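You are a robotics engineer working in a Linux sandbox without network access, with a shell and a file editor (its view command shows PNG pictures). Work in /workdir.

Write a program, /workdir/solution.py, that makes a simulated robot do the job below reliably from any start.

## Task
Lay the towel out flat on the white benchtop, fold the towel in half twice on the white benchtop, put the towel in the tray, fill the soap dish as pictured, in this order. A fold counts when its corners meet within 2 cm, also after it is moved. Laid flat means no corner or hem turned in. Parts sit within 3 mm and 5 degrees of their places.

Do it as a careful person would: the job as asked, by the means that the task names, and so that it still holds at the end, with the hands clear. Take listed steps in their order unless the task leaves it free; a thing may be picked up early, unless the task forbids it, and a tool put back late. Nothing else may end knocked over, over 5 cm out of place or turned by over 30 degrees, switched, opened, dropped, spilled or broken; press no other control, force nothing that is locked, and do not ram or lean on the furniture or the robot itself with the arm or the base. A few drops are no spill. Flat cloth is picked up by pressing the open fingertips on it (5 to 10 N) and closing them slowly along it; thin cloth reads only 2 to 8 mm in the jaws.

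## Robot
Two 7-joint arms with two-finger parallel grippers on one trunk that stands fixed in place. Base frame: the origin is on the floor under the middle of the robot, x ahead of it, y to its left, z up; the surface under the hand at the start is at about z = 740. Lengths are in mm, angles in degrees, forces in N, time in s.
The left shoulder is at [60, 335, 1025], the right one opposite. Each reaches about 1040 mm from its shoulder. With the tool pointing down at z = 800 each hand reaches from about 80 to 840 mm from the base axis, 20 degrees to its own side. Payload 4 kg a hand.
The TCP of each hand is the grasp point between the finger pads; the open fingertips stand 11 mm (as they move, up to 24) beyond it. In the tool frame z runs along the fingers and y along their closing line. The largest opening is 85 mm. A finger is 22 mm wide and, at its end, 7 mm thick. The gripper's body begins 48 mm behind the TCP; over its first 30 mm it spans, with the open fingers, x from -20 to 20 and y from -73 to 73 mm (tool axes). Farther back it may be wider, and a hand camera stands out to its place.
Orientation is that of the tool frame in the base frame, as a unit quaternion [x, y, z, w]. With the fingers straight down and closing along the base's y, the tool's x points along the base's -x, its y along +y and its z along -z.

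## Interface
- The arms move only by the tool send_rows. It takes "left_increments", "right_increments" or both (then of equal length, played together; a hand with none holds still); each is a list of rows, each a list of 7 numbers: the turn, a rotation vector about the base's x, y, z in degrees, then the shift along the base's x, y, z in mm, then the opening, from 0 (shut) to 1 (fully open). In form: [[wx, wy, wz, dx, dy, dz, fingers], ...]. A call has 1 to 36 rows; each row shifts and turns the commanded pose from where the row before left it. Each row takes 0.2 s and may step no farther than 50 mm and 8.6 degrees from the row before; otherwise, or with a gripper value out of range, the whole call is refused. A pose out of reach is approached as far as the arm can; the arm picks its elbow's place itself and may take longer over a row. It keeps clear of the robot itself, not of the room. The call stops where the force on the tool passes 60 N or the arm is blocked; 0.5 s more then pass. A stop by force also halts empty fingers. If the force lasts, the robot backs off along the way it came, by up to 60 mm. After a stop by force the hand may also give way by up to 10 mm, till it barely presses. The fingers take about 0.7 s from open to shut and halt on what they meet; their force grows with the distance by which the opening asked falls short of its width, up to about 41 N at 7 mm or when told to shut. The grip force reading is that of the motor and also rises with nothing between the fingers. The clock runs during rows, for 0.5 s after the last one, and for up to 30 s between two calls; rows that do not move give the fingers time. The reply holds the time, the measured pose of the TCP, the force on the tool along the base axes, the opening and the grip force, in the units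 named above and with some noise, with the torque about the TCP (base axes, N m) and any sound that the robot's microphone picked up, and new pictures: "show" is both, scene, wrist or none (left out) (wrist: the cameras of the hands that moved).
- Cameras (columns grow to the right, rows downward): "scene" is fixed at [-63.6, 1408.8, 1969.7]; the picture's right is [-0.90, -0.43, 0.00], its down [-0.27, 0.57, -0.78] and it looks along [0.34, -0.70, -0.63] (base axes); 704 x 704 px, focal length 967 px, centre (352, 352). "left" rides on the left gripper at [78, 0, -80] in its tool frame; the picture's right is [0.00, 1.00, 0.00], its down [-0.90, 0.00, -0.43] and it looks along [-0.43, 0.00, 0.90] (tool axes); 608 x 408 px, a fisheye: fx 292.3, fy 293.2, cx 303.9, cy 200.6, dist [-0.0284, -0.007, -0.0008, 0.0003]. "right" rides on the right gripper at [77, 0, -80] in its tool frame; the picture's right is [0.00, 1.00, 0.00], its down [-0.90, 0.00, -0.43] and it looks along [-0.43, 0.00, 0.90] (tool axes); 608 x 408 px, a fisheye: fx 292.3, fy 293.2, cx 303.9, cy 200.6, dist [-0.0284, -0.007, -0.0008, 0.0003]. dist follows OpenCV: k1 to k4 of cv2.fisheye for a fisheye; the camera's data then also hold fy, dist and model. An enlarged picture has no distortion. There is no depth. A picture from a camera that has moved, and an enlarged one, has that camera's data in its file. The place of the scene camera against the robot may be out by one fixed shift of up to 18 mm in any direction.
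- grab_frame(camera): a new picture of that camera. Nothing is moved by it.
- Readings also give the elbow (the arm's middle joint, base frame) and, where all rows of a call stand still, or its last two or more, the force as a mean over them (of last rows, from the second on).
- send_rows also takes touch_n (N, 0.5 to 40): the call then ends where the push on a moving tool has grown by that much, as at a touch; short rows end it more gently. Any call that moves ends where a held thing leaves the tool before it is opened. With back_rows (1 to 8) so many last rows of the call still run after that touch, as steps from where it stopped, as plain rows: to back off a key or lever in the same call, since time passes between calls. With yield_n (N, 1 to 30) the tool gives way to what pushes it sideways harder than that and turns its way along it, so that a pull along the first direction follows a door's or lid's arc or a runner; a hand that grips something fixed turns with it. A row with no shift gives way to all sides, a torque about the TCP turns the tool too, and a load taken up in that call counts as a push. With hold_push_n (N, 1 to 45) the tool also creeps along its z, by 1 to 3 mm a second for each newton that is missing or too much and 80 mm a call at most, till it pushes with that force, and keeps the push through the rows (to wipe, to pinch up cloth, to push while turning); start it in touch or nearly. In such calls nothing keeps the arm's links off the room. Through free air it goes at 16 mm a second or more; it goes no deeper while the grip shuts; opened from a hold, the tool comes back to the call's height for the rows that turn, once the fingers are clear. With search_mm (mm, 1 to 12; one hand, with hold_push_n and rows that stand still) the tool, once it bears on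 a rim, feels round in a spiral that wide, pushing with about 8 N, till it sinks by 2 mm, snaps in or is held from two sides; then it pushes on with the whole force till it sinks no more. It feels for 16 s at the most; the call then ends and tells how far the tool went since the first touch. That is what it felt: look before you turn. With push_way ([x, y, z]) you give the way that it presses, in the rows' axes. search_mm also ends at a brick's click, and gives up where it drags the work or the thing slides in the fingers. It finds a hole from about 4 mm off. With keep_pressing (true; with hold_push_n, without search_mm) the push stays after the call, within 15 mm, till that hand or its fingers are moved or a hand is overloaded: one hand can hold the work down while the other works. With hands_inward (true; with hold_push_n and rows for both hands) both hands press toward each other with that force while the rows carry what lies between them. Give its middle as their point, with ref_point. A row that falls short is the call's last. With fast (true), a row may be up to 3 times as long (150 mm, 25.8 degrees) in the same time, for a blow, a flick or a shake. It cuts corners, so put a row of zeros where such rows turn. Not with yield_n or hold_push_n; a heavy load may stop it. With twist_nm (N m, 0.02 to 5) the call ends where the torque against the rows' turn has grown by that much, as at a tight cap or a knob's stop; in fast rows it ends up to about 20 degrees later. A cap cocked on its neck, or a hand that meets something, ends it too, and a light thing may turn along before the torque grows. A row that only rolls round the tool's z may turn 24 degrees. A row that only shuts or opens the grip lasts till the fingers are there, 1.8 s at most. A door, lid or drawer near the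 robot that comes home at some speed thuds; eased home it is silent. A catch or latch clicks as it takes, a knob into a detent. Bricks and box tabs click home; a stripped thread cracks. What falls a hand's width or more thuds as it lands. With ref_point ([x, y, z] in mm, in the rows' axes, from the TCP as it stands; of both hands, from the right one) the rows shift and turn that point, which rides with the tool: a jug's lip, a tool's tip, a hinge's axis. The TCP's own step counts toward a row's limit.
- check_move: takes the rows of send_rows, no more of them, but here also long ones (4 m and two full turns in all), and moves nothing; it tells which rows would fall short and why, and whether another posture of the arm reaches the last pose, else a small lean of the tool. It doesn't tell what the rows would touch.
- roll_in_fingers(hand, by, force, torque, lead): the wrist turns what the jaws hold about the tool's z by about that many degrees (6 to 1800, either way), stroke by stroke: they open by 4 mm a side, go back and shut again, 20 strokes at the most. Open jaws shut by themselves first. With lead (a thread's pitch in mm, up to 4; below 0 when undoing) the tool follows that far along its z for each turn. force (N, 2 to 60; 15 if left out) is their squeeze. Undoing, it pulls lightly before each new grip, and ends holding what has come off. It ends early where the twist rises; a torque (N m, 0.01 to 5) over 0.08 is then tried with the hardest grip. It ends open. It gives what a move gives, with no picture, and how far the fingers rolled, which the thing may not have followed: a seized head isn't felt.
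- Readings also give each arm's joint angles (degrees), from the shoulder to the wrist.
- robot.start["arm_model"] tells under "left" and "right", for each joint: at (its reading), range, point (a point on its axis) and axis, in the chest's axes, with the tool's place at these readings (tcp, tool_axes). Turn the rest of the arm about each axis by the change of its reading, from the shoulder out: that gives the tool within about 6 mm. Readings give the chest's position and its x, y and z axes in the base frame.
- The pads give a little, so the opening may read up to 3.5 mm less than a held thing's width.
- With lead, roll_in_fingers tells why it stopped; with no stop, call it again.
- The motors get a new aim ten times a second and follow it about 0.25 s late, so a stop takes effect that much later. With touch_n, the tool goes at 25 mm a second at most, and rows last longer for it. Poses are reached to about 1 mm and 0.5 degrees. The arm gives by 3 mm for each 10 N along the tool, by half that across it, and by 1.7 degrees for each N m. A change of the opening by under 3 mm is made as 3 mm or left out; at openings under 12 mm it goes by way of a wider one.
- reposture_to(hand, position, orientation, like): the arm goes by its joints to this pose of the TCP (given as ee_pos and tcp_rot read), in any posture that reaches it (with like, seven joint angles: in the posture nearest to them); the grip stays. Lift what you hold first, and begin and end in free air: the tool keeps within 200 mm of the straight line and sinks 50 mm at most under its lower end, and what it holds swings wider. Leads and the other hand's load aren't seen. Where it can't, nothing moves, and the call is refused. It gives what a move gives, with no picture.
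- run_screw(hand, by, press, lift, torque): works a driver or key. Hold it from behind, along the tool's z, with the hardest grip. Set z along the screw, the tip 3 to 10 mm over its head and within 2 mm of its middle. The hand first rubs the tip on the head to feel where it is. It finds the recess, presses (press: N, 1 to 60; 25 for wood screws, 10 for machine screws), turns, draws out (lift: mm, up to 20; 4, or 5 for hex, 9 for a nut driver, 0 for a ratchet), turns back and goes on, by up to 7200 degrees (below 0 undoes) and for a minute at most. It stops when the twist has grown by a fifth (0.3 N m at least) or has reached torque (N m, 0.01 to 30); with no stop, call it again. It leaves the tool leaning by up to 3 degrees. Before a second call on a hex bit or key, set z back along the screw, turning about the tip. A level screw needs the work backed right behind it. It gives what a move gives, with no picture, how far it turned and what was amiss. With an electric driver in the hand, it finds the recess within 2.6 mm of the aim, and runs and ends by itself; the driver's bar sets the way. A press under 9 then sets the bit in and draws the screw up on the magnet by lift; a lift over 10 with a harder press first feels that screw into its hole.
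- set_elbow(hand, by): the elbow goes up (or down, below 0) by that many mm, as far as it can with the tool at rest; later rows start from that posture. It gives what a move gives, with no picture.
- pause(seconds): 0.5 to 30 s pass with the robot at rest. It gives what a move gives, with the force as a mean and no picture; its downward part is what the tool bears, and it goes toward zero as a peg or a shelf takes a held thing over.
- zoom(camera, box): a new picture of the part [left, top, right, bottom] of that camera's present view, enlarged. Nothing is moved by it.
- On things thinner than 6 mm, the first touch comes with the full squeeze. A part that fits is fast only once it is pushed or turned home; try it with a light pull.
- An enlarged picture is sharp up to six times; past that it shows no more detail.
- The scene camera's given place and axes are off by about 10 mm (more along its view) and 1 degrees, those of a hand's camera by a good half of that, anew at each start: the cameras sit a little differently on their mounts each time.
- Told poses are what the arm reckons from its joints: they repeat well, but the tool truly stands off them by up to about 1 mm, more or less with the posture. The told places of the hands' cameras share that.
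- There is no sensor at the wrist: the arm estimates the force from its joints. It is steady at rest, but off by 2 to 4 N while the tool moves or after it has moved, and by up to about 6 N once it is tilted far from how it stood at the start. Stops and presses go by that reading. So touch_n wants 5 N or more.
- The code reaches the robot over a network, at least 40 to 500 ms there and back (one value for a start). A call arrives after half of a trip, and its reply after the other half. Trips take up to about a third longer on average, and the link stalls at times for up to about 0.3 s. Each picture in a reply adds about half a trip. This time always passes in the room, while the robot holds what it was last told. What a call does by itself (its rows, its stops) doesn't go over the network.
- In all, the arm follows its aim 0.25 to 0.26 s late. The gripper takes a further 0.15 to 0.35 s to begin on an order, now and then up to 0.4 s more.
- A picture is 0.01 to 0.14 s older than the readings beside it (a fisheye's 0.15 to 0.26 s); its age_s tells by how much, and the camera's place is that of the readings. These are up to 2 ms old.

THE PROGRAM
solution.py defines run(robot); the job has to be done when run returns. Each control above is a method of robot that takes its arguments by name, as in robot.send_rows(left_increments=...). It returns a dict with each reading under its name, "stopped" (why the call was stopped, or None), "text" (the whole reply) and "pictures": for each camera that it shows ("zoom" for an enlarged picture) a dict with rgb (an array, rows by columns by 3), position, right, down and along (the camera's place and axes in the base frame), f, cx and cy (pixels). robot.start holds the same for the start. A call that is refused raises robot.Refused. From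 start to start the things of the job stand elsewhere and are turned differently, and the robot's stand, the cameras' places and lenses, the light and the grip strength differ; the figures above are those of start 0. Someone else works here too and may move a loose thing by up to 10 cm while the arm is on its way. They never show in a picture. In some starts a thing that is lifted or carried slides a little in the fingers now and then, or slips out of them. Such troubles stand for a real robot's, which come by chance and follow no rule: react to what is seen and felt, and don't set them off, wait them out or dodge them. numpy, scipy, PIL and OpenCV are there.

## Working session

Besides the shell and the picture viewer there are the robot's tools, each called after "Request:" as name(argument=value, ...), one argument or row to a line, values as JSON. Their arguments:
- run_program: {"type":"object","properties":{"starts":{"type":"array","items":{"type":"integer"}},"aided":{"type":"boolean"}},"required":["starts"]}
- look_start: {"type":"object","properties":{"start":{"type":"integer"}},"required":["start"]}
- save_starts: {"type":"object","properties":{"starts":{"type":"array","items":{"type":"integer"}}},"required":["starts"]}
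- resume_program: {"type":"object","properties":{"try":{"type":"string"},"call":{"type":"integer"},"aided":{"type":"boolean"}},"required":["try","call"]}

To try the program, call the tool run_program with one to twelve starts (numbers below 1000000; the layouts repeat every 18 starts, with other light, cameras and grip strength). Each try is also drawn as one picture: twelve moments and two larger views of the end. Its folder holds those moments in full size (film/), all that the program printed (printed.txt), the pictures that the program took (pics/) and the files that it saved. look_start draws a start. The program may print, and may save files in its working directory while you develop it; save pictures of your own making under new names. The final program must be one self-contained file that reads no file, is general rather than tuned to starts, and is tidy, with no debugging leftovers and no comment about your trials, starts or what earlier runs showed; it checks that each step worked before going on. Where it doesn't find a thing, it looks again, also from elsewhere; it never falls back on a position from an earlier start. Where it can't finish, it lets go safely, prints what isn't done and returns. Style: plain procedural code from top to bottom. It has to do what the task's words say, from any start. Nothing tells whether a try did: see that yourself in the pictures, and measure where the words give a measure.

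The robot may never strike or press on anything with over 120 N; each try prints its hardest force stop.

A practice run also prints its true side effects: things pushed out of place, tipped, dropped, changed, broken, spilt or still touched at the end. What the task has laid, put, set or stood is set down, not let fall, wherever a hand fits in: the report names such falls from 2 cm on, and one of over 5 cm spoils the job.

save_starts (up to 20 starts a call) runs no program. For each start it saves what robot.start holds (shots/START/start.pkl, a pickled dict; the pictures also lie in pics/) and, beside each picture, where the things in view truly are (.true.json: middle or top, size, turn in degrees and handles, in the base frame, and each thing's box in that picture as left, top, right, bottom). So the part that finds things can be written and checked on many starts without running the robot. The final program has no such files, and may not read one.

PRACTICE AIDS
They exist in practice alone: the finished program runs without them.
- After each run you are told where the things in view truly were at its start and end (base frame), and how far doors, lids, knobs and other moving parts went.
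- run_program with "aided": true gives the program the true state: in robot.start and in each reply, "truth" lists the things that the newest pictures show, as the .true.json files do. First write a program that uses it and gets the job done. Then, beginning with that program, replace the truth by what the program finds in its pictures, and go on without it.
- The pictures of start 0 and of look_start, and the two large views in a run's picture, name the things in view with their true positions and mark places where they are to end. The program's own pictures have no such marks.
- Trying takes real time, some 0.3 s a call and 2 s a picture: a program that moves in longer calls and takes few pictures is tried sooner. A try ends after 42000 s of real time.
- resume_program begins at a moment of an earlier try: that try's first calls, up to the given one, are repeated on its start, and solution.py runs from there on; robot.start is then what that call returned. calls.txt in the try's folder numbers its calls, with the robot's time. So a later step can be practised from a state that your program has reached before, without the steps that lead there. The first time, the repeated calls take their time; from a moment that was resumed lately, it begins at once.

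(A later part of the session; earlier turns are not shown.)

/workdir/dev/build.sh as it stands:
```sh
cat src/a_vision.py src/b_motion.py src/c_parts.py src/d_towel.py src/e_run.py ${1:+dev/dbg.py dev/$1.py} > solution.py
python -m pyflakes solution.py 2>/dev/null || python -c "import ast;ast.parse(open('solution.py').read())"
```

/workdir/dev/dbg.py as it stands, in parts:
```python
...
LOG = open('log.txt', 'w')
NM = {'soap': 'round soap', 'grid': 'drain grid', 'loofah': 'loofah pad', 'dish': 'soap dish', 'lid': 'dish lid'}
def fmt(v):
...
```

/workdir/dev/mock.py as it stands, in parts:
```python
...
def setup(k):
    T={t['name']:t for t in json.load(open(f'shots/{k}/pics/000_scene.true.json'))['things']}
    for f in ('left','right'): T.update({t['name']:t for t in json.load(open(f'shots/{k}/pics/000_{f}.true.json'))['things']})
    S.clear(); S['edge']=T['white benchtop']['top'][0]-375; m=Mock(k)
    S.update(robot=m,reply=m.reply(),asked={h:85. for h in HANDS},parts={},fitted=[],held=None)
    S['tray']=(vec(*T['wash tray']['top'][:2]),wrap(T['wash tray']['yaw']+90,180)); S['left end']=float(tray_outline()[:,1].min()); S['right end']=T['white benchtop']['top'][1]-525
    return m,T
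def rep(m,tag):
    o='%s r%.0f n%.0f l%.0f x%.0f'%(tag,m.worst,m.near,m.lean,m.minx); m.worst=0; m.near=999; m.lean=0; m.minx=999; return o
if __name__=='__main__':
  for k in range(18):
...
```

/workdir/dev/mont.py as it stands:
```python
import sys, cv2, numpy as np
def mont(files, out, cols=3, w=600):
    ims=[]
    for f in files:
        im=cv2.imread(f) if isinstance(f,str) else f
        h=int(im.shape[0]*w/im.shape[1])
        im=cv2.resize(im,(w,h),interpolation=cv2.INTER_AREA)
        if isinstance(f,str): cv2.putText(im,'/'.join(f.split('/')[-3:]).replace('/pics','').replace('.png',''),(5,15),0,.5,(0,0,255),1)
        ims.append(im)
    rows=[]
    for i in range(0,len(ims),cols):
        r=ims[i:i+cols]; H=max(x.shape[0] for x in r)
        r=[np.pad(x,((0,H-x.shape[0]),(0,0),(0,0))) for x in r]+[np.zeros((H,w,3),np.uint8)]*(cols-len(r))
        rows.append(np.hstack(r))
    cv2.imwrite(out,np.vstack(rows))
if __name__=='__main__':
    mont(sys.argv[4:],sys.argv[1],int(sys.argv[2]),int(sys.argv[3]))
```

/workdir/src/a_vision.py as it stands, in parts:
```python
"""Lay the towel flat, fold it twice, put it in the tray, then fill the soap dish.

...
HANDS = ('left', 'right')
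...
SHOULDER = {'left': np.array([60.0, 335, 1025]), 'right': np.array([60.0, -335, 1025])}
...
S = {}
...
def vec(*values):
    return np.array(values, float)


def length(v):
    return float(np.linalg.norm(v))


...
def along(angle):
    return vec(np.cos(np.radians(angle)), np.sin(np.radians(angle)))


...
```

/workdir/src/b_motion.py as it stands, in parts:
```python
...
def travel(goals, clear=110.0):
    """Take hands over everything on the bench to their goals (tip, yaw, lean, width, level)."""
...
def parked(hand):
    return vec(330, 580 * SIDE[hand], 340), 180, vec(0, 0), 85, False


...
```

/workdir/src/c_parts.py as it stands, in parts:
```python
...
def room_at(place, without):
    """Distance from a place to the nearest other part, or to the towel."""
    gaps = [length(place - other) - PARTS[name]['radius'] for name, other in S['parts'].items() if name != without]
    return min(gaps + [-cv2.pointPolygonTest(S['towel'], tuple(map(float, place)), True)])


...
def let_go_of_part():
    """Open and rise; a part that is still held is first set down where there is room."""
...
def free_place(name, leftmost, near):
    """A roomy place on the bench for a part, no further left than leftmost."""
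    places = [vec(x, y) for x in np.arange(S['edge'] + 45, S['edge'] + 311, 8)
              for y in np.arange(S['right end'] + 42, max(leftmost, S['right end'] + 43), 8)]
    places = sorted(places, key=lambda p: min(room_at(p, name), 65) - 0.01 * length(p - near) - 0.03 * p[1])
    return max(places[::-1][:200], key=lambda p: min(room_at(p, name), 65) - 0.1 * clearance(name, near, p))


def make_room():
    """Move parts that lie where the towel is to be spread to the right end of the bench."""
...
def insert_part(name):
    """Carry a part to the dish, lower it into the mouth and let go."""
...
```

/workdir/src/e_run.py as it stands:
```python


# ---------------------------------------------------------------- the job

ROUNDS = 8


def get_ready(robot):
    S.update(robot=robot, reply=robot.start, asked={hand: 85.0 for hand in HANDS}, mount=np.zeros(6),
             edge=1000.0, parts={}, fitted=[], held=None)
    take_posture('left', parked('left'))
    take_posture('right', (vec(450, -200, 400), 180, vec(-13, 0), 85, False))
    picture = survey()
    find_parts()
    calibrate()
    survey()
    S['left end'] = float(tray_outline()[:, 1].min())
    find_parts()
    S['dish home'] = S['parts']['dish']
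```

```bash
cd /workdir && cat > dev/mock2.py <<'E'
import time
exec(open('dev/mock.py').read().split("if __name__")[0])
NM={'soap':'round soap','grid':'drain grid','loofah':'loofah pad','dish':'soap dish','lid':'dish lid'}
photo=lambda box=None:None
measure=lambda whole,name,guess,lift=0,within=35:guess
find_parts=lambda:None
check_part=lambda:None
cl=clearance
for k in range(18):
    m,T=setup(k); travel({h:parked(h) for h in HANDS})
    S['parts']={n:vec(*T[NM[n]]['centre'][:2]) for n in NM if NM[n] in T}
    S['towel']=np.float32([vec(*T['towel']['centre'][:2])+110*along(a) for a in range(0,360,10)])
    o=[]
    mp=move_part
    def move_part(n,g): o.append('%s %d h%d room%d'%(n,length(g-S['parts'][n]),cl(n,S['parts'][n],g),room_at(g,n))); mp(n,g)
    t=time.time(); make_room(); move_part=mp
    print(k,len(S['parts']),o,rep(m,''),int(m.t),round(time.time()-t,1))
    try: insert_part('grid')
    except Mishap as e: let_go_of_part()
E
python dev/mock2.py
```

```text
0 5 ['dish 165 h10 room59', 'loofah 84 h10 room68', 'grid 261 h22 room38']  r669 n600 l3 x330 44 0.1
1 5 ['dish 208 h10 room107', 'lid 78 h10 room66', 'soap 161 h10 room65']  r725 n600 l10 x330 42 0.1
2 5 ['loofah 260 h62 room67', 'soap 182 h10 room68', 'grid 181 h10 room66', 'lid 313 h62 room55']  r683 n600 l0 x330 66 0.1
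3 5 ['dish 232 h10 room83', 'lid 107 h10 room69', 'soap 222 h10 room60', 'grid 225 h10 room45']  r683 n600 l0 x330 58 0.1
4 5 ['grid 193 h10 room79', 'lid 301 h62 room58', 'loofah 175 h10 room47']  r541 n600 l5 x330 47 0.1
5 5 ['dish 230 h10 room65', 'grid 128 h10 room65', 'soap 228 h10 room65']  r524 n600 l0 x281 44 0.1
6 5 ['dish 266 h10 room159', 'lid 251 h24 room65', 'soap 205 h10 room54', 'loofah 210 h10 room46']  r727 n600 l5 x330 63 0.1
7 5 ['grid 243 h10 room77', 'loofah 374 h28 room67']  r569 n600 l0 x330 33 0.1
8 5 ['dish 217 h28 room67', 'soap 44 h10 room44', 'loofah 336 h28 room44']  r689 n600 l5 x330 46 0.1
9 5 ['dish 237 h28 room122', 'soap 146 h10 room69', 'lid 144 h10 room72', 'loofah 119 h10 room69', 'grid 291 h10 room65']  r702 n600 l20 x330 73 0.2
10 5 ['dish 262 h22 room108', 'soap 85 h10 room101', 'loofah 222 h10 room89', 'grid 141 h10 room67', 'lid 266 h10 room58']  r616 n600 l0 x330 70 0.2
11 5 ['dish 274 h22 room131', 'soap 78 h10 room65', 'loofah 318 h28 room57', 'lid 212 h24 room52']  r637 n600 l9 x330 61 0.1
12 5 ['dish 180 h10 room80', 'loofah 326 h10 room134', 'grid 227 h10 room62']  r616 n600 l20 x330 45 0.1
13 5 ['dish 79 h10 room111', 'loofah 293 h62 room56', 'lid 108 h28 room48', 'grid 276 h28 room45']  r620 n600 l1 x330 61 0.1
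14 5 ['dish 189 h10 room67', 'grid 157 h10 room68']  r524 n600 l0 x320 29 0.1
15 5 ['dish 340 h28 room71', 'soap 54 h10 room66', 'grid 290 h41 room65']  r585 n600 l0 x310 47 0.1
16 5 ['dish 268 h41 room66', 'lid 70 h10 room65', 'loofah 97 h10 room61', 'grid 277 h62 room40']  r524 n600 l1 x274 60 0.1
17 5 ['dish 104 h10 room129', 'soap 115 h10 room56', 'loofah 267 h10 room50']  r591 n600 l0 x330 41 0.1
```

```bash
cd /workdir && python - <<'E'
def sub(f,a,b,n=1):
    s=open(f).read(); assert s.count(a)>=1,(f,a); open(f,'w').write(s.replace(a,b,n))
sub('src/c_parts.py',"""max(leftmost, S['right end'] + 43), 8)]""","""max(leftmost, S['right end'] + 43), 8)
              if length((x, y) - SHOULDER['right'][:2]) < 675]""")
E
python dev/mock2.py | awk '{print $(NF-5)}' | tr '\n' ' '; sh dev/build.sh x1
```

```text
r669 r688 r683 r683 r541 r524 r727 r569 r689 r702 r616 r637 r616 r620 r524 r585 r524 r591 
```

Request:
run_program(
  starts=[0,1,2,3,4,5,6,7,8,9,10,11],
  aided=true,
)

```text
start 0: the program ran to its end; ended at 412 s after 165 calls; force stops 0; side effects: none; picture: runs/010_start0/film.png
truly, at the start (base frame, mm): towel middle [573.0, 41.0, 762.0], its own corners [[672.0, 36.0, 743.0], [551.0, -56.0, 743.0], [566.0, -57.0, 761.0], [598.0, 165.0, 743.0]], 28% lying open; white benchtop top [750.0, 60.0, 740.0], turned -90.0 degrees; wash tray top [683.0, 357.0, 746.0], turned -68.0 degrees; soap dish middle [700.0, -226.0, 765.0], turned -168.0 degrees; drain grid middle [556.0, -166.0, 746.0], turned -150.0 degrees; loofah pad middle [593.0, -311.0, 745.0], turned -32.0 degrees; round soap middle [602.0, -409.0, 748.0], turned -165.0 degrees; dish lid middle [429.0, -406.0, 754.0], turned 177.0 degrees; turmeric carton middle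 [500.0, -615.0, 749.0], turned -82.0 degrees
truly, at the end (base frame, mm): towel middle [545.0, -53.0, 743.0], its own corners [[403.0, -255.0, 743.0], [403.0, 145.0, 743.0], [694.0, 136.0, 745.0], [696.0, -244.0, 744.0]], 98% lying open; white benchtop top [750.0, 60.0, 740.0], turned -90.0 degrees; wash tray top [683.0, 357.0, 746.0], turned -68.0 degrees; soap dish middle [683.0, -422.0, 765.0], turned -168.0 degrees; drain grid middle [541.0, -422.0, 746.0], turned -150.0 degrees; loofah pad middle [524.0, -358.0, 745.0], turned -33.0 degrees; round soap middle [602.0, -409.0, 748.0], turned -165.0 degrees; dish lid middle [429.0, -406.0, 754.0], turned 177.0 degrees; soap leaflet middle [916.0, -189.0, 873.0], turned -106.0 degrees; tray middle [683.0, 357.0, 754.0], turned -68.0 degrees; rosewater carton middle [690.0, -615.0, 749.0], turned -86.0 degrees; peel carton middle [600.0, -610.0, 749.0], turned -100.0 degrees; turmeric carton middle [500.0, -615.0, 749.0], turned -82.0 degrees
truly, parts that move: gift box left front ear turns from 90 (shut) to 0 (open) degrees: -0 at the start, -0 to -0 on the way, -0 at the end; gift box left side turns from 90 (shut) to 0 (open) degrees: -0 at the start, -0 to -0 on the way, -0 at the end; gift box left back ear turns from 90 (shut) to 0 (open) degrees: 0 at the start, 0 to 0 on the way, 0 at the end; gift box front wall turns from 90 (shut) to 0 (open) degrees: -0 at the start, -0 to -0 on the way, -0 at the end; gift box wall top turns from 90 (shut) to 0 (open) degrees: -0 at the start, -0 to -0 on the way, -0 at the end; gift box left lid wing turns from 90 (shut) to 0 (open) degrees: 0 at the start, 0 to 0 on the way, 0 at the end
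GiveUp('the towel does not lie flat')

start 1: the program ran to its end; ended at 334 s after 146 calls; force stops 0; side effects: none; picture: runs/010_start1/film.png
truly, at the start (base frame, mm): towel middle [638.0, -118.0, 762.0], its own corners [[730.0, -81.0, 743.0], [652.0, -208.0, 743.0], [657.0, -240.0, 783.0], [617.0, 2.0, 743.0]], 29% lying open; white benchtop top [800.0, -90.0, 740.0], turned -90.0 degrees; wash tray top [644.0, 234.0, 746.0], turned -102.0 degrees; soap dish middle [564.0, -445.0, 765.0], turned 85.0 degrees; drain grid middle [585.0, -558.0, 746.0], turned 167.0 degrees; loofah pad middle [475.0, -479.0, 745.0], turned 103.0 degrees; round soap middle [538.0, -302.0, 748.0], turned -24.0 degrees; dish lid middle [702.0, -426.0, 754.0], turned -110.0 degrees; turmeric carton middle [550.0, -765.0, 749.0], turned -82.0 degrees; peel carton middle [650.0, -760.0, 749.0], turned -100.0 degrees; rosewater carton middle [740.0, -765.0, 749.0], turned -86.0 degrees; tray middle [644.0, 234.0, 754.0], turned -102.0 degrees
truly, at the end (base frame, mm): towel middle [590.0, -151.0, 745.0], its own corners [[710.0, 55.0, 745.0], [738.0, -269.0, 743.0], [456.0, -359.0, 743.0], [496.0, -3.0, 743.0]], 91% lying open; white benchtop top [800.0, -90.0, 740.0], turned -90.0 degrees; wash tray top [644.0, 234.0, 746.0], turned -102.0 degrees; soap dish middle [698.0, -540.0, 765.0], turned 85.0 degrees; drain grid middle [585.0, -558.0, 746.0], turned 167.0 degrees; loofah pad middle [475.0, -479.0, 745.0], turned 103.0 degrees; round soap middle [490.0, -572.0, 748.0], turned -24.0 degrees; dish lid middle [626.0, -468.0, 754.0], turned -110.0 degrees; tray middle [644.0, 234.0, 754.0], turned -102.0 degrees; soap leaflet middle [935.0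, -256.0, 873.0], turned -97.0 degrees
truly, parts that move: gift box left back ear turns from 90 (shut) to 0 (open) degrees: 0 at the start, 0 to 0 on the way, 0 at the end; gift box left side turns from 90 (shut) to 0 (open) degrees: -0 at the start, -0 to -0 on the way, -0 at the end; gift box left front ear turns from 90 (shut) to 0 (open) degrees: -0 at the start, -0 to -0 on the way, -0 at the end; gift box left lid wing turns from 90 (shut) to 0 (open) degrees: 0 at the start, 0 to 0 on the way, 0 at the end
GiveUp('the towel does not lie flat')

start 2: the program ran to its end; ended at 455 s after 192 calls; force stops 0; side effects: none; picture: runs/010_start2/film.png
truly, at the start (base frame, mm): towel middle [572.0, -6.0, 761.0], its own corners [[667.0, 21.0, 743.0], [579.0, -104.0, 743.0], [599.0, -100.0, 763.0], [563.0, 114.0, 743.0]], 28% lying open; white benchtop top [700.0, -40.0, 740.0], turned -90.0 degrees; wash tray top [537.0, 276.0, 746.0], turned -67.0 degrees; soap dish middle [557.0, -476.0, 765.0], turned -8.0 degrees; drain grid middle [571.0, -345.0, 746.0], turned -15.0 degrees; loofah pad middle [706.0, -421.0, 745.0], turned 107.0 degrees; round soap middle [469.0, -370.0, 748.0], turned -76.0 degrees; dish lid middle [672.0, -212.0, 754.0], turned -82.0 degrees; tray middle [537.0, 276.0, 754.0], turned -67.0 degrees; peel carton middle [550.0, -710.0, 749.0], turned -100.0 degrees; turmeric carton middle [450.0, -715.0, 749.0], turned -82.0 degrees; rosewater carton middle [640.0, -715.0, 749.0], turned -86.0 degrees; soap leaflet middle [928.0, -286.0, 873.0], turned -92.0 degrees
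truly, at the end (base frame, mm): towel middle [494.0, -169.0, 751.0], its own corners [[633.0, -127.0, 750.0], [641.0, -190.0, 743.0], [351.0, -129.0, 743.0], [352.0, -109.0, 761.0]], 31% lying open; white benchtop top [700.0, -40.0, 740.0], turned -90.0 degrees; wash tray top [537.0, 276.0, 746.0], turned -67.0 degrees; soap dish middle [557.0, -476.0, 765.0], turned -8.0 degrees; drain grid middle [418.0, -443.0, 746.0], turned -15.0 degrees; loofah pad middle [464.0, -521.0, 745.0], turned 109.0 degrees; round soap middle [369.0, -522.0, 748.0], turned -76.0 degrees; dish lid middle [634.0, -522.0, 754.0], turned -82.0 degrees; soap leaflet middle [928.0, -286.0, 873.0], turned -92.0 degrees; tray middle [537.0, 276.0, 754.0], turned -67.0 degrees
truly, parts that move: gift box left front ear turns from 90 (shut) to 0 (open) degrees: -0 at the start, -0 to -0 on the way, -0 at the end; gift box left back ear turns from 90 (shut) to 0 (open) degrees: 0 at the start, 0 to 0 on the way, 0 at the end; gift box left lid wing turns from 90 (shut) to 0 (open) degrees: 0 at the start, 0 to 0 on the way, 0 at the end; gift box left side turns from 90 (shut) to 0 (open) degrees: -0 at the start, -0 to -0 on the way, -0 at the end; gift box back wall turns from 90 (shut) to 0 (open) degrees: -0 at the start, -0 to -0 on the way, -0 at the end
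GiveUp('the towel does not lie flat')

start 3: the program ran to its end; ended at 375 s after 173 calls; force stops 0; side effects: none; picture: runs/010_start3/film.png
truly, at the start (base frame, mm): towel middle [570.0, 2.0, 762.0], its own corners [[670.0, 7.0, 743.0], [555.0, -94.0, 743.0], [570.0, -96.0, 765.0], [581.0, 116.0, 776.0]], 27% lying open; white benchtop top [750.0, -40.0, 740.0], turned -90.0 degrees; wash tray top [676.0, 229.0, 746.0], turned -82.0 degrees; soap dish middle [560.0, -292.0, 765.0], turned -167.0 degrees; drain grid middle [466.0, -234.0, 746.0], turned 11.0 degrees; loofah pad middle [623.0, -460.0, 745.0], turned -80.0 degrees; round soap middle [726.0, -305.0, 748.0], turned 103.0 degrees; dish lid middle [454.0, -419.0, 754.0], turned -148.0 degrees; turmeric carton middle [500.0, -715.0, 749.0], turned -82.0 degrees; tray middle [676.0, 229.0, 754.0], turned -82.0 degrees; peel carton middle [600.0, -710.0, 749.0], turned -100.0 degrees
truly, at the end (base frame, mm): towel middle [548.0, -163.0, 745.0], its own corners [[696.0, -350.0, 743.0], [694.0, 24.0, 744.0], [413.0, 35.0, 743.0], [465.0, -354.0, 743.0]], 89% lying open; white benchtop top [750.0, -40.0, 740.0], turned -90.0 degrees; wash tray top [676.0, 229.0, 746.0], turned -82.0 degrees; soap dish middle [531.0, -522.0, 765.0], turned -167.0 degrees; drain grid middle [476.0, -467.0, 746.0], turned 11.0 degrees; loofah pad middle [623.0, -460.0, 745.0], turned -80.0 degrees; round soap middle [681.0, -522.0, 748.0], turned 103.0 degrees; dish lid middle [428.0, -522.0, 754.0], turned -148.0 degrees; tray middle [676.0, 229.0, 754.0], turned -82.0 degrees; soap leaflet middle [952.0, -313.0, 873.0], turned -100.0 degrees; rosewater carton middle [690.0,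 -715.0, 749.0], turned -86.0 degrees; peel carton middle [600.0, -710.0, 749.0], turned -100.0 degrees; turmeric carton middle [500.0, -715.0, 749.0], turned -82.0 degrees
truly, parts that move: gift box left front ear turns from 90 (shut) to 0 (open) degrees: -0 at the start, -0 to -0 on the way, -0 at the end; gift box left side turns from 90 (shut) to 0 (open) degrees: -0 at the start, -0 to -0 on the way, -0 at the end; gift box left back ear turns from 90 (shut) to 0 (open) degrees: 0 at the start, 0 to 0 on the way, 0 at the end; gift box left lid wing turns from 90 (shut) to 0 (open) degrees: 0 at the start, 0 to 0 on the way, 0 at the end
GiveUp('the towel does not lie flat')

start 4: the program ran to its end; ended at 321 s after 131 calls; force stops 0; side effects: wash towel is still touched; picture: runs/010_start4/film.png
truly, at the start (base frame, mm): towel middle [469.0, 37.0, 762.0], its own corners [[564.0, 60.0, 743.0], [471.0, -60.0, 743.0], [497.0, -56.0, 761.0], [462.0, 155.0, 743.0]], 27% lying open; white benchtop top [650.0, 10.0, 740.0], turned -90.0 degrees; wash tray top [570.0, 315.0, 746.0], turned -97.0 degrees; soap dish middle [462.0, -431.0, 765.0], turned -179.0 degrees; drain grid middle [423.0, -299.0, 746.0], turned -110.0 degrees; loofah pad middle [412.0, -194.0, 745.0], turned -118.0 degrees; round soap middle [337.0, -400.0, 748.0], turned -180.0 degrees; dish lid middle [516.0, -206.0, 754.0], turned -80.0 degrees; peel carton middle [500.0, -660.0, 749.0], turned -100.0 degrees; rosewater carton middle [590.0, -665.0, 749.0], turned -86.0 degrees; turmeric carton middle [400.0, -665.0, 749.0], turned -82.0 degrees; soap leaflet middle [764.0, -229.0, 873.0], turned -107.0 degrees; tray middle [570.0, 315.0, 754.0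], turned -97.0 degrees
truly, at the end (base frame, mm): towel middle [406.0, -70.0, 750.0], its own corners [[537.0, -130.0, 746.0], [327.0, 142.0, 743.0], [558.0, -18.0, 747.0], [340.0, -298.0, 750.0]], 52% lying open; white benchtop top [650.0, 10.0, 740.0], turned -90.0 degrees; wash tray top [570.0, 315.0, 746.0], turned -97.0 degrees; soap dish middle [462.0, -431.0, 765.0], turned -179.0 degrees; drain grid middle [576.0, -415.0, 746.0], turned -110.0 degrees; loofah pad middle [401.0, -374.0, 745.0], turned -118.0 degrees; round soap middle [337.0, -400.0, 748.0], turned -180.0 degrees; dish lid middle [377.0, -471.0, 754.0], turned -79.0 degrees; tray middle [570.0, 315.0, 754.0], turned -97.0 degrees; soap leaflet middle [764.0, -229.0, 873.0], turned -107.0 degrees; turmeric carton middle [400.0, -665.0, 749.0], turned -82.0 degrees; peel carton middle [500.0, -660.0, 749.0], turned -100.0 degrees
truly, parts that move: gift box left front ear turns from 90 (shut) to 0 (open) degrees: -0 at the start, -0 to -0 on the way, -0 at the end; gift box left side turns from 90 (shut) to 0 (open) degrees: -0 at the start, -0 to -0 on the way, -0 at the end; gift box left back ear turns from 90 (shut) to 0 (open) degrees: 0 at the start, 0 to 0 on the way, 0 at the end; gift box left lid wing turns from 90 (shut) to 0 (open) degrees: 0 at the start, 0 to 0 on the way, 0 at the end; gift box front wall turns from 90 (shut) to 0 (open) degrees: -0 at the start, -0 to -0 on the way, -0 at the end; gift box inner wall turns from 90 (shut) to 0 (open) degrees: 0 at the start, 0 to 0 on the way, 0 at the end
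GiveUp('the towel does not lie flat')

start 5: the program ran to its end; ended at 323 s after 137 calls; force stops 0; side effects: none; picture: runs/010_start5/film.png
truly, at the start (base frame, mm): towel middle [444.0, 3.0, 761.0], its own corners [[529.0, 51.0, 743.0], [480.0, -93.0, 743.0], [486.0, -85.0, 765.0], [405.0, 118.0, 743.0]], 28% lying open; white benchtop top [600.0, -40.0, 740.0], turned -90.0 degrees; wash tray top [413.0, 274.0, 746.0], turned -105.0 degrees; soap dish middle [549.0, -282.0, 765.0], turned 89.0 degrees; drain grid middle [359.0, -417.0, 746.0], turned 43.0 degrees; loofah pad middle [379.0, -518.0, 745.0], turned 179.0 degrees; round soap middle [430.0, -201.0, 748.0], turned -87.0 degrees; dish lid middle [588.0, -427.0, 754.0], turned 133.0 degrees; tray middle [413.0, 274.0, 754.0], turned -105.0 degrees; soap leaflet middle [785.0, -239.0, 873.0], turned -83.0 degrees; rosewater carton middle [540.0, -715.0, 749.0], turned -86.0 degrees; peel carton middle [450.0, -710.0, 749.0], turned -100.0 degrees
truly, at the end (base frame, mm): towel middle [393.0, 99.0, 770.0], its own corners [[382.0, 62.0, 743.0], [364.0, 26.0, 771.0], [391.0, 154.0, 763.0], [410.0, 96.0, 743.0]], 19% lying open; white benchtop top [600.0, -40.0, 740.0], turned -90.0 degrees; wash tray top [413.0, 274.0, 746.0], turned -105.0 degrees; soap dish middle [470.0, -499.0, 765.0], turned 89.0 degrees; drain grid middle [286.0, -523.0, 746.0], turned 43.0 degrees; loofah pad middle [379.0, -518.0, 745.0], turned 179.0 degrees; round soap middle [332.0, -434.0, 748.0], turned -87.0 degrees; dish lid middle [588.0, -427.0, 754.0], turned 133.0 degrees; tray middle [413.0, 274.0, 754.0], turned -105.0 degrees
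truly, parts that move: gift box left side turns from 90 (shut) to 0 (open) degrees: -0 at the start, -0 to -0 on the way, -0 at the end; gift box left back ear turns from 90 (shut) to 0 (open) degrees: 0 at the start, 0 to 0 on the way, 0 at the end; gift box left lid wing turns from 90 (shut) to 0 (open) degrees: 0 at the start, 0 to 0 on the way, 0 at the end; gift box left front ear turns from 90 (shut) to 0 (open) degrees: -0 at the start, -0 to -0 on the way, -0 at the end
GiveUp('the towel does not lie flat')

start 6: the program ran to its end; ended at 355 s after 152 calls; force stops 0; side effects: wash towel is still touched; picture: runs/010_start6/film.png
truly, at the start (base frame, mm): towel middle [628.0, 61.0, 761.0], its own corners [[719.0, 104.0, 743.0], [655.0, -36.0, 743.0], [632.0, -87.0, 785.0], [596.0, 184.0, 743.0]], 32% lying open; white benchtop top [750.0, 10.0, 740.0], turned -90.0 degrees; wash tray top [618.0, 335.0, 746.0], turned -121.0 degrees; soap dish middle [649.0, -324.0, 765.0], turned 170.0 degrees; drain grid middle [617.0, -443.0, 746.0], turned 100.0 degrees; loofah pad middle [568.0, -223.0, 745.0], turned 173.0 degrees; round soap middle [499.0, -304.0, 748.0], turned 53.0 degrees; dish lid middle [769.0, -369.0, 754.0], turned 18.0 degrees; tray middle [618.0, 335.0, 754.0], turned -121.0 degrees
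truly, at the end (base frame, mm): towel middle [494.0, -107.0, 747.0], its own corners [[640.0, -14.0, 743.0], [450.0, -352.0, 743.0], [623.0, -213.0, 743.0], [446.0, 134.0, 743.0]], 55% lying open; white benchtop top [750.0, 10.0, 740.0], turned -90.0 degrees; wash tray top [618.0, 335.0, 746.0], turned -121.0 degrees; soap dish middle [427.0, -463.0, 765.0], turned 170.0 degrees; drain grid middle [617.0, -443.0, 746.0], turned 100.0 degrees; loofah pad middle [682.0, -471.0, 745.0], turned 171.0 degrees; round soap middle [682.0, -392.0, 748.0], turned 53.0 degrees; dish lid middle [523.0, -431.0, 754.0], turned 18.0 degrees; tray middle [618.0, 335.0, 754.0], turned -121.0 degrees; turmeric carton middle [500.0, -665.0, 749.0], turned -82.0 degrees; peel carton middle [600.0, -660.0, 749.0], turned -100.0 degrees
truly, parts that move: gift box left front ear turns from 90 (shut) to 0 (open) degrees: -0 at the start, -0 to -0 on the way, -0 at the end; gift box left side turns from 90 (shut) to 0 (open) degrees: -0 at the start, -0 to -0 on the way, -0 at the end; gift box left back ear turns from 90 (shut) to 0 (open) degrees: 0 at the start, 0 to 0 on the way, 0 at the end; gift box inner wall turns from 90 (shut) to 0 (open) degrees: 0 at the start, 0 to 0 on the way, 0 at the end; gift box wall top turns from 90 (shut) to 0 (open) degrees: -0 at the start, -0 to -0 on the way, -0 at the end; gift box left lid wing turns from 90 (shut) to 0 (open) degrees: 0 at the start, 0 to 0 on the way, 0 at the end
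GiveUp('the towel does not lie flat')

start 7: the program ran to its end; ended at 340 s after 164 calls; force stops 0; side effects: wash towel is still touched; picture: runs/010_start7/film.png
truly, at the start (base frame, mm): towel middle [538.0, 117.0, 762.0], its own corners [[626.0, 158.0, 743.0], [564.0, 17.0, 743.0], [577.0, 29.0, 763.0], [507.0, 236.0, 743.0]], 28% lying open; white benchtop top [750.0, 60.0, 740.0], turned -90.0 degrees; wash tray top [700.0, 394.0, 746.0], turned -80.0 degrees; soap dish middle [433.0, -331.0, 765.0], turned -60.0 degrees; drain grid middle [525.0, -172.0, 746.0], turned 33.0 degrees; loofah pad middle [432.0, -90.0, 745.0], turned -179.0 degrees; round soap middle [586.0, -292.0, 748.0], turned -96.0 degrees; dish lid middle [808.0, -345.0, 754.0], turned 30.0 degrees; turmeric carton middle [500.0, -615.0, 749.0], turned -82.0 degrees; peel carton middle [600.0, -610.0, 749.0], turned -100.0 degrees; rosewater carton middle [690.0, -615.0, 749.0], turned -86.0 degrees
truly, at the end (base frame, mm): towel middle [481.0, 16.0, 748.0], its own corners [[629.0, 101.0, 743.0], [428.0, -219.0, 755.0], [610.0, -26.0, 746.0], [424.0, 214.0, 743.0]], 49% lying open; white benchtop top [750.0, 60.0, 740.0], turned -90.0 degrees; wash tray top [700.0, 394.0, 746.0], turned -80.0 degrees; soap dish middle [433.0, -331.0, 765.0], turned -60.0 degrees; drain grid middle [674.0, -397.0, 746.0], turned 32.0 degrees; loofah pad middle [538.0, -339.0, 745.0], turned -178.0 degrees; round soap middle [587.0, -420.0, 748.0], turned -96.0 degrees; dish lid middle [808.0, -345.0, 754.0], turned 30.0 degrees; tray middle [700.0, 394.0, 754.0], turned -80.0 degrees; turmeric carton middle [500.0, -615.0, 749.0], turned -82.0 degrees;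 soap leaflet middle [873.0, -28.0, 873.0], turned -82.0 degrees
truly, parts that move: gift box left front ear turns from 90 (shut) to 0 (open) degrees: -0 at the start, -0 to -0 on the way, -0 at the end; gift box left side turns from 90 (shut) to 0 (open) degrees: -0 at the start, -0 to -0 on the way, -0 at the end; gift box left back ear turns from 90 (shut) to 0 (open) degrees: 0 at the start, 0 to 0 on the way, 0 at the end; gift box left lid wing turns from 90 (shut) to 0 (open) degrees: 0 at the start, 0 to 0 on the way, 0 at the end
GiveUp('the towel does not lie flat')

start 8: the program ran to its end; ended at 381 s after 176 calls; force stops 0; side effects: none; picture: runs/010_start8/film.png
truly, at the start (base frame, mm): towel middle [627.0, 94.0, 761.0], its own corners [[710.0, 154.0, 743.0], [662.0, 17.0, 743.0], [656.0, -52.0, 781.0], [583.0, 203.0, 743.0]], 32% lying open; white benchtop top [750.0, 60.0, 740.0], turned -90.0 degrees; wash tray top [628.0, 330.0, 746.0], turned -97.0 degrees; soap dish middle [550.0, -206.0, 765.0], turned -164.0 degrees; drain grid middle [468.0, -414.0, 746.0], turned 75.0 degrees; loofah pad middle [721.0, -208.0, 745.0], turned 13.0 degrees; round soap middle [518.0, -315.0, 748.0], turned 60.0 degrees; dish lid middle [656.0, -348.0, 754.0], turned -44.0 degrees; tray middle [628.0, 330.0, 754.0], turned -97.0 degrees; turmeric carton middle [500.0, -615.0, 749.0], turned -82.0 degrees
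truly, at the end (base frame, mm): towel middle [545.0, -59.0, 744.0], its own corners [[392.0, -244.0, 743.0], [395.0, 127.0, 743.0], [654.0, 140.0, 743.0], [646.0, -256.0, 743.0]], 90% lying open; white benchtop top [750.0, 60.0, 740.0], turned -90.0 degrees; wash tray top [628.0, 330.0, 746.0], turned -97.0 degrees; soap dish middle [571.0, -422.0, 765.0], turned -164.0 degrees; drain grid middle [468.0, -414.0, 746.0], turned 75.0 degrees; loofah pad middle [625.0, -367.0, 745.0], turned 13.0 degrees; round soap middle [684.0, -390.0, 748.0], turned 60.0 degrees; dish lid middle [419.0, -365.0, 754.0], turned -56.0 degrees; tray middle [628.0, 330.0, 754.0], turned -97.0 degrees; turmeric carton middle [500.0, -615.0, 749.0], turned -82.0 degrees; peel carton middle [600.0, -610.0, 749.0], turned -100.0 degrees
truly, parts that move: gift box left front ear turns from 90 (shut) to 0 (open) degrees: -0 at the start, -0 to -0 on the way, -0 at the end; gift box left side turns from 90 (shut) to 0 (open) degrees: -0 at the start, -0 to -0 on the way, -0 at the end; gift box left back ear turns from 90 (shut) to 0 (open) degrees: 0 at the start, 0 to 0 on the way, 0 at the end; gift box left lid wing turns from 90 (shut) to 0 (open) degrees: 0 at the start, 0 to 0 on the way, 0 at the end
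GiveUp('the towel does not lie flat')

start 9: the program ran to its end; ended at 336 s after 151 calls; force stops 0; side effects: wash towel is still touched; picture: runs/010_start9/film.png
truly, at the start (base frame, mm): towel middle [532.0, 142.0, 761.0], its own corners [[627.0, 171.0, 743.0], [537.0, 48.0, 743.0], [541.0, 39.0, 777.0], [523.0, 261.0, 743.0]], 28% lying open; white benchtop top [750.0, 110.0, 740.0], turned -90.0 degrees; wash tray top [634.0, 455.0, 746.0], turned -117.0 degrees; soap dish middle [430.0, -136.0, 765.0], turned 78.0 degrees; drain grid middle [479.0, -2.0, 746.0], turned 132.0 degrees; loofah pad middle [734.0, -177.0, 745.0], turned -62.0 degrees; round soap middle [481.0, -236.0, 748.0], turned 29.0 degrees; dish lid middle [599.0, -231.0, 754.0], turned 110.0 degrees
truly, at the end (base frame, mm): towel middle [491.0, 23.0, 746.0], its own corners [[464.0, 248.0, 750.0], [632.0, -61.0, 743.0], [428.0, -208.0, 747.0], [644.0, 95.0, 743.0]], 58% lying open; white benchtop top [750.0, 110.0, 740.0], turned -90.0 degrees; wash tray top [634.0, 455.0, 746.0], turned -117.0 degrees; soap dish middle [436.0, -372.0, 765.0], turned 78.0 degrees; drain grid middle [500.0, -291.0, 746.0], turned 132.0 degrees; loofah pad middle [683.0, -285.0, 745.0], turned -62.0 degrees; round soap middle [539.0, -372.0, 748.0], turned 29.0 degrees; dish lid middle [636.0, -372.0, 754.0], turned 110.0 degrees; tray middle [634.0, 455.0, 754.0], turned -117.0 degrees; turmeric carton middle [500.0, -565.0, 749.0], turned -82.0 degrees; peel carton middle [600.0, -560.0, 749.0], turned -100.0 degrees
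truly, parts that move: gift box left front ear turns from 90 (shut) to 0 (open) degrees: -0 at the start, -0 to -0 on the way, -0 at the end; gift box left side turns from 90 (shut) to 0 (open) degrees: -0 at the start, -0 to -0 on the way, -0 at the end; gift box left back ear turns from 90 (shut) to 0 (open) degrees: 0 at the start, 0 to 0 on the way, 0 at the end; gift box inner wall turns from 90 (shut) to 0 (open) degrees: 0 at the start, 0 to 0 on the way, 0 at the end; gift box wall top turns from 90 (shut) to 0 (open) degrees: -0 at the start, -0 to -0 on the way, -0 at the end; gift box left lid wing turns from 90 (shut) to 0 (open) degrees: 0 at the start, 0 to 0 on the way, 0 at the end; gift box front wall turns from 90 (shut) to 0 (open) degrees: -0 at the start, -0 to -0 on the way, -0 at the end
GiveUp('the towel does not lie flat')

start 10: the program ran to its end; ended at 382 s after 183 calls; force stops 0; side effects: none; picture: runs/010_start10/film.png
truly, at the start (base frame, mm): towel middle [585.0, 63.0, 761.0], its own corners [[670.0, 107.0, 743.0], [614.0, -34.0, 743.0], [626.0, -21.0, 761.0], [547.0, 180.0, 743.0]], 28% lying open; white benchtop top [700.0, 60.0, 740.0], turned -90.0 degrees; wash tray top [538.0, 322.0, 746.0], turned -91.0 degrees; soap dish middle [629.0, -161.0, 765.0], turned -116.0 degrees; drain grid middle [469.0, -232.0, 746.0], turned 113.0 degrees; loofah pad middle [572.0, -299.0, 745.0], turned 134.0 degrees; round soap middle [486.0, -338.0, 748.0], turned -64.0 degrees; dish lid middle [412.0, -87.0, 754.0], turned -180.0 degrees; tray middle [538.0, 322.0, 754.0], turned -91.0 degrees
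truly, at the end (base frame, mm): towel middle [497.0, -49.0, 745.0], its own corners [[620.0, 152.0, 743.0], [607.0, -247.0, 743.0], [347.0, -237.0, 744.0], [351.0, 140.0, 747.0]], 90% lying open; white benchtop top [700.0, 60.0, 740.0], turned -90.0 degrees; wash tray top [538.0, 322.0, 746.0], turned -91.0 degrees; soap dish middle [627.0, -420.0, 765.0], turned -116.0 degrees; drain grid middle [554.0, -357.0, 746.0], turned 113.0 degrees; loofah pad middle [379.0, -404.0, 745.0], turned 134.0 degrees; round soap middle [490.0, -421.0, 748.0], turned -64.0 degrees; dish lid middle [443.0, -357.0, 754.0], turned -180.0 degrees; tray middle [538.0, 322.0, 754.0], turned -91.0 degrees; turmeric carton middle [450.0, -615.0, 749.0], turned -82.0 degrees
truly, parts that move: gift box left front ear turns from 90 (shut) to 0 (open) degrees: -0 at the start, -0 to -0 on the way, -0 at the end; gift box left side turns from 90 (shut) to 0 (open) degrees: -0 at the start, -0 to -0 on the way, -0 at the end; gift box left back ear turns from 90 (shut) to 0 (open) degrees: 0 at the start, 0 to 0 on the way, 0 at the end; gift box left lid wing turns from 90 (shut) to 0 (open) degrees: 0 at the start, 0 to 0 on the way, 0 at the end; gift box front wall turns from 90 (shut) to 0 (open) degrees: -0 at the start, -0 to -0 on the way, -0 at the end; gift box inner wall turns from 90 (shut) to 0 (open) degrees: 0 at the start, 0 to 0 on the way, 0 at the end; gift box wall top turns from 90 (shut) to 0 (open) degrees: -0 at the start, -0 to -0 on the way, -0 at the end
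GiveUp('the towel does not lie flat')

start 11: the program ran to its end; ended at 439 s after 175 calls; force stops 0; side effects: none; picture: runs/010_start11/film.png
truly, at the start (base frame, mm): towel middle [555.0, 72.0, 761.0], its own corners [[643.0, 117.0, 743.0], [581.0, -25.0, 743.0], [592.0, -16.0, 764.0], [519.0, 190.0, 743.0]], 28% lying open; white benchtop top [700.0, 60.0, 740.0], turned -90.0 degrees; wash tray top [580.0, 362.0, 746.0], turned -74.0 degrees; soap dish middle [647.0, -149.0, 765.0], turned -49.0 degrees; drain grid middle [446.0, -382.0, 746.0], turned 83.0 degrees; loofah pad middle [646.0, -265.0, 745.0], turned -111.0 degrees; round soap middle [506.0, -307.0, 748.0], turned 96.0 degrees; dish lid middle [531.0, -204.0, 754.0], turned -37.0 degrees; tray middle [580.0, 362.0, 754.0], turned -74.0 degrees
truly, at the end (base frame, mm): towel middle [479.0, -65.0, 749.0], its own corners [[457.0, -9.0, 743.0], [481.0, -311.0, 743.0], [544.0, -106.0, 743.0], [431.0, 172.0, 751.0]], 56% lying open; white benchtop top [700.0, 60.0, 740.0], turned -90.0 degrees; wash tray top [580.0, 362.0, 746.0], turned -74.0 degrees; soap dish middle [636.0, -422.0, 765.0], turned -53.0 degrees; drain grid middle [446.0, -382.0, 746.0], turned 83.0 degrees; loofah pad middle [540.0, -391.0, 745.0], turned -96.0 degrees; round soap middle [372.0, -423.0, 748.0], turned 97.0 degrees; dish lid middle [371.0, -349.0, 754.0], turned -47.0 degrees; peel carton middle [550.0, -610.0, 749.0], turned -100.0 degrees; turmeric carton middle [450.0, -615.0, 749.0], turned -82.0 degrees; rosewater carton middle [640.0, -615.0, 749.0], turned -86.0 degrees; soap leaflet middle [852.0, -96.0, 873.0], turned -99.0 degrees
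truly, parts that move: gift box left front ear turns from 90 (shut) to 0 (open) degrees: -0 at the start, -0 to -0 on the way, -0 at the end; gift box left side turns from 90 (shut) to 0 (open) degrees: -0 at the start, -0 to -0 on the way, -0 at the end; gift box left back ear turns from 90 (shut) to 0 (open) degrees: 0 at the start, 0 to 0 on the way, 0 at the end; gift box left lid wing turns from 90 (shut) to 0 (open) degrees: 0 at the start, 0 to 0 on the way, 0 at the end; gift box inner wall turns from 90 (shut) to 0 (open) degrees: 0 at the start, 0 to 0 on the way, 0 at the end; gift box front wall turns from 90 (shut) to 0 (open) degrees: -0 at the start, -0 to -0 on the way, -0 at the end; gift box wall top turns from 90 (shut) to 0 (open) degrees: -0 at the start, -0 to -0 on the way, -0 at the end
GiveUp('the towel does not lie flat')
```

```bash
cd /workdir; python dev/mont.py view/m.png 4 480 runs/010_start0/v0*.jpg runs/010_start8/v0*.jpg; python dev/mont.py view/m2.png 4 480 runs/010_start10/v0*.jpg runs/010_start3/v0*.jpg; grep -v "carry\|measure\|pick_part\|move_part" runs/010_start0/log.txt | cut -c1-250 | head -60
```

```text
  44.8 #15 fit_mount  -> ((2.64,-3.5,5.3,-0.32,-0.14,0.39),0.07) 
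  44.8 #15 fit_mount  -> ((2.60,-3.5,5.2,-0.32,-0.13,0.39),0.07) 
  53.1 #18 ready 374 -464 199 {soap:(602,-406) grid:(556,-166) loofah:(592,-311) dish:(699,-225) lid:(429,-405)}
 117.9 #47 room {soap:(602,-407) grid:(541,-422) loofah:(523,-358) dish:(683,-422) lid:(429,-406)}
 122.0 #49 VIEW 0 size (186,240) gap 52.3 true ((672,36.0,743),(551,-56.0,743),(566,-57.0,761),(598,165,743)) 0.28 ()
 122.0 #49 > draw_out ({middle:(568,40.4) way:(0.54,0.84) size:(186,240) gap:52.3},0)
 140.5 #53 pinch ({left:((551,-54.1),-38.6,36.0,(9.4,11.7))},65) -> None L(560,-42.8,6.6) w4.8 F(-2,-1,6) R(330,-580,340) w85.2 F(1,0,0)
 152.1 #55 lay_by_one (left,(-0.24,0.97)) -> None L(544,228,40.8) w4.0 F(0,-1,2) R(330,-580,340) w85.2 F(0,0,0)
 156.2 #57 VIEW 1 size (149,431) gap 85.4 true ((508,-162,745),(525,53.0,743),(529,236,785),(518,-138,756)) 0.38 (((614,-146),0.77))
 156.2 #57 > spread_with_partner ({point:(614,-146) inward:(-0.67,0.74) sure:0.77},400)
 165.2 #60 pinch ({right:((602,-121),175,36.0,(1.41,14.9))},25) -> None L(544,228,41.1) w4.0 F(0,-1,1) R(606,-107,5.4) w7.2 F(-1,-2,6)
 178.4 #64 lay_by_two (400,-10.5,(1.00,-0.00),316,True) -> None L(680,101,11.4) w4.0 F(-1,0,1) R(680,-214,12.5) w6.4 F(0,0,4)
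 178.4 #64 > release ((left,right))
 189.6 #69 VIEW 2 size (272,412) gap 60.4 true ((539,-299,743),(430,79.0,743),(677,134,757),(602,-244,748)) 0.70 (((539,-300),0.91),((702,-246),0.54),((429,79.8),0.87))
 189.6 #69 > spread_from_pair ({point:(429,79.8) inward:(0.80,-0.60) sure:0.87},{point:(539,-300) inward:(0.34,0.94) sure:0.91},400)
 201.8 #73 pinch ({left:((446,57.7),187,36.0,(1.79,-14.9)) right:((541,-272),206,36.0,(-6.5,13.5))}) -> None L(450,44.5,3.5) w8.0 F(1,2,7) R(536,-261,2.79) w6.4 F(0,-3,6)
 213.7 #77 lay_by_two (400,-16.0,(-1.00,0.00),316,False) -> None L(408,101,8.8) w4.4 F(0,0,2) R(407,-214,6.7) w6.0 F(0,-1,0)
 213.7 #77 > release ((left,right))
 225.9 #82 VIEW 3 size (305,399) gap 13.3 true ((391,-236,743),(398,138,743),(690,148,744),(685,-250,746)) 0.99 (((392,-240),0.71),((684,-252),0.94),((689,147),0.95),((398,136),0.31))
 225.9 #82 > spread_from_pair ({point:(689,147) inward:(-0.67,-0.75) sure:0.95},{point:(684,-252) inward:(-0.65,0.76) sure:0.94},400)
 239.1 #86 pinch ({left:((677,122),184,36.0,(1.03,-15.0)) right:((672,-227),176,36.0,(1.04,15.0))}) -> None L(681,108,6.1) w5.2 F(0,0,6) R(676,-215,5.6) w4.4 F(1,-1,8)
 250.6 #90 lay_by_two (400,0.70,(1.00,-0.00),316,False) -> None L(681,100,11.0) w5.2 F(0,0,0) R(679,-214,11.3) w4.4 F(-1,0,0)
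 250.6 #90 > release ((left,right))
 262.2 #95 VIEW 4 size (290,400) gap 16.3 true ((415,-252,743),(405,136,745),(695,133,743),(694,-244,744)) 0.90 (((417,-258),0.11),((692,-243),0.72),((695,131),0.76),((405,136),0.87))
 262.2 #95 > spread_from_pair ({point:(695,131) inward:(-0.80,-0.60) sure:0.76},{point:(692,-243) inward:(-0.63,0.78) sure:0.72},400)
 274.7 #99 pinch ({left:((679,109),174,36.0,(-1.54,-14.9)) right:((682,-217),171,36.0,(2.30,14.8))}) -> None L(682,94.9,6.1) w3.6 F(0,1,8) R(687,-204,6.1) w4.0 F(0,-3,7)
 286.6 #103 lay_by_two (400,0.53,(1.00,-0.00),316,False) -> None L(674,101,12.1) w3.6 F(0,-2,0) R(684,-214,11.6) w3.6 F(0,2,0)
 286.6 #103 > release ((left,right))
 303.6 #108 VIEW 5 size (302,398) gap 13.4 true ((421,-258,743),(399,139,743),(690,140,744),(704,-242,746)) 0.98 (((420,-260),0.86),((703,-242),0.75),((691,139),0.83),((398,139),0.89))
 303.6 #108 > spread_from_pair ({point:(398,139) inward:(0.68,-0.74) sure:0.89},{point:(420,-260) inward:(0.62,0.79) sure:0.86},400)
 315.2 #112 pinch ({left:((411,115),178,36.0,(-0.60,-15.0)) right:((431,-234),188,36.0,(-1.96,14.9))}) -> None L(413,99.9,2.87) w7.2 F(0,2,8) R(430,-221,3.1) w5.2 F(-1,-2,6)
 326.9 #116 lay_by_two (400,-3.2,(-1.00,0.00),316,False) -> None L(407,101,8.4) w7.2 F(1,0,0) R(407,-214,7.2) w4.4 F(0,0,0)
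 326.9 #116 > release ((left,right))
 338.5 #121 VIEW 6 size (293,405) gap 23.8 true ((392,-244,743),(394,129,743),(648,136,743),(682,-259,743)) 0.92 (((393,-244),0.77),((681,-260),0.94),((661,149),0.45),((392,129),0.49))
 338.5 #121 > spread_from_pair ({point:(393,-244) inward:(0.78,0.63) sure:0.77},{point:(681,-260) inward:(-0.65,0.76) sure:0.94},300)
 351.9 #125 pinch ({left:((418,-233),82.0,36.0,(14.9,-2.08)) right:((658,-244),266,36.0,(-15.0,1.18))}) -> None L(433,-240,7.3) w5.2 F(-1,2,7) R(646,-242,6.9) w2.8 F(2,0,6)
 366.3 #129 lay_by_two (300,3.2,(-0.00,-1.00),216,False) -> None L(437,-248,11.9) w4.8 F(1,1,0) R(653,-238,12.2) w2.4 F(0,0,1)
 366.3 #129 > release ((left,right))
 381.5 #134 VIEW 7 size (298,403) gap 14.5 true ((402,-262,743),(377,130,743),(675,139,743),(683,-255,743)) 0.99 (((402,-264),0.67),((682,-256),0.81),((675,138),0.93),((377,130),0.87))
 381.5 #134 > spread_from_pair ({point:(675,138) inward:(-0.72,-0.69) sure:0.93},{point:(682,-256) inward:(-0.71,0.71) sure:0.81},400)
 394.6 #138 pinch ({left:((661,114),180,36.0,(-0.00,-15.0)) right:((669,-232),178,36.0,(0.43,15.0))}) -> None L(664,101,5.1) w5.6 F(0,1,7) R(671,-219,5.7) w4.0 F(-1,-1,7)
 407.1 #142 lay_by_two (400,-1.08,(1.00,-0.00),316,False) -> None L(680,102,10.3) w3.2 F(0,0,0) R(681,-215,11.3) w4.0 F(-2,0,1)
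 407.1 #142 > release ((left,right))
 411.9 #144 Traceback (most recent call last):
  File "solution.py", line 1109, in run
    t = lay_flat(); print('FLAT', VIEWS[0])
  File "solution.py", line 968, in lay_flat
    raise GiveUp('the towel does not lie flat')
<run_path>.GiveUp: the towel does not lie flat
```

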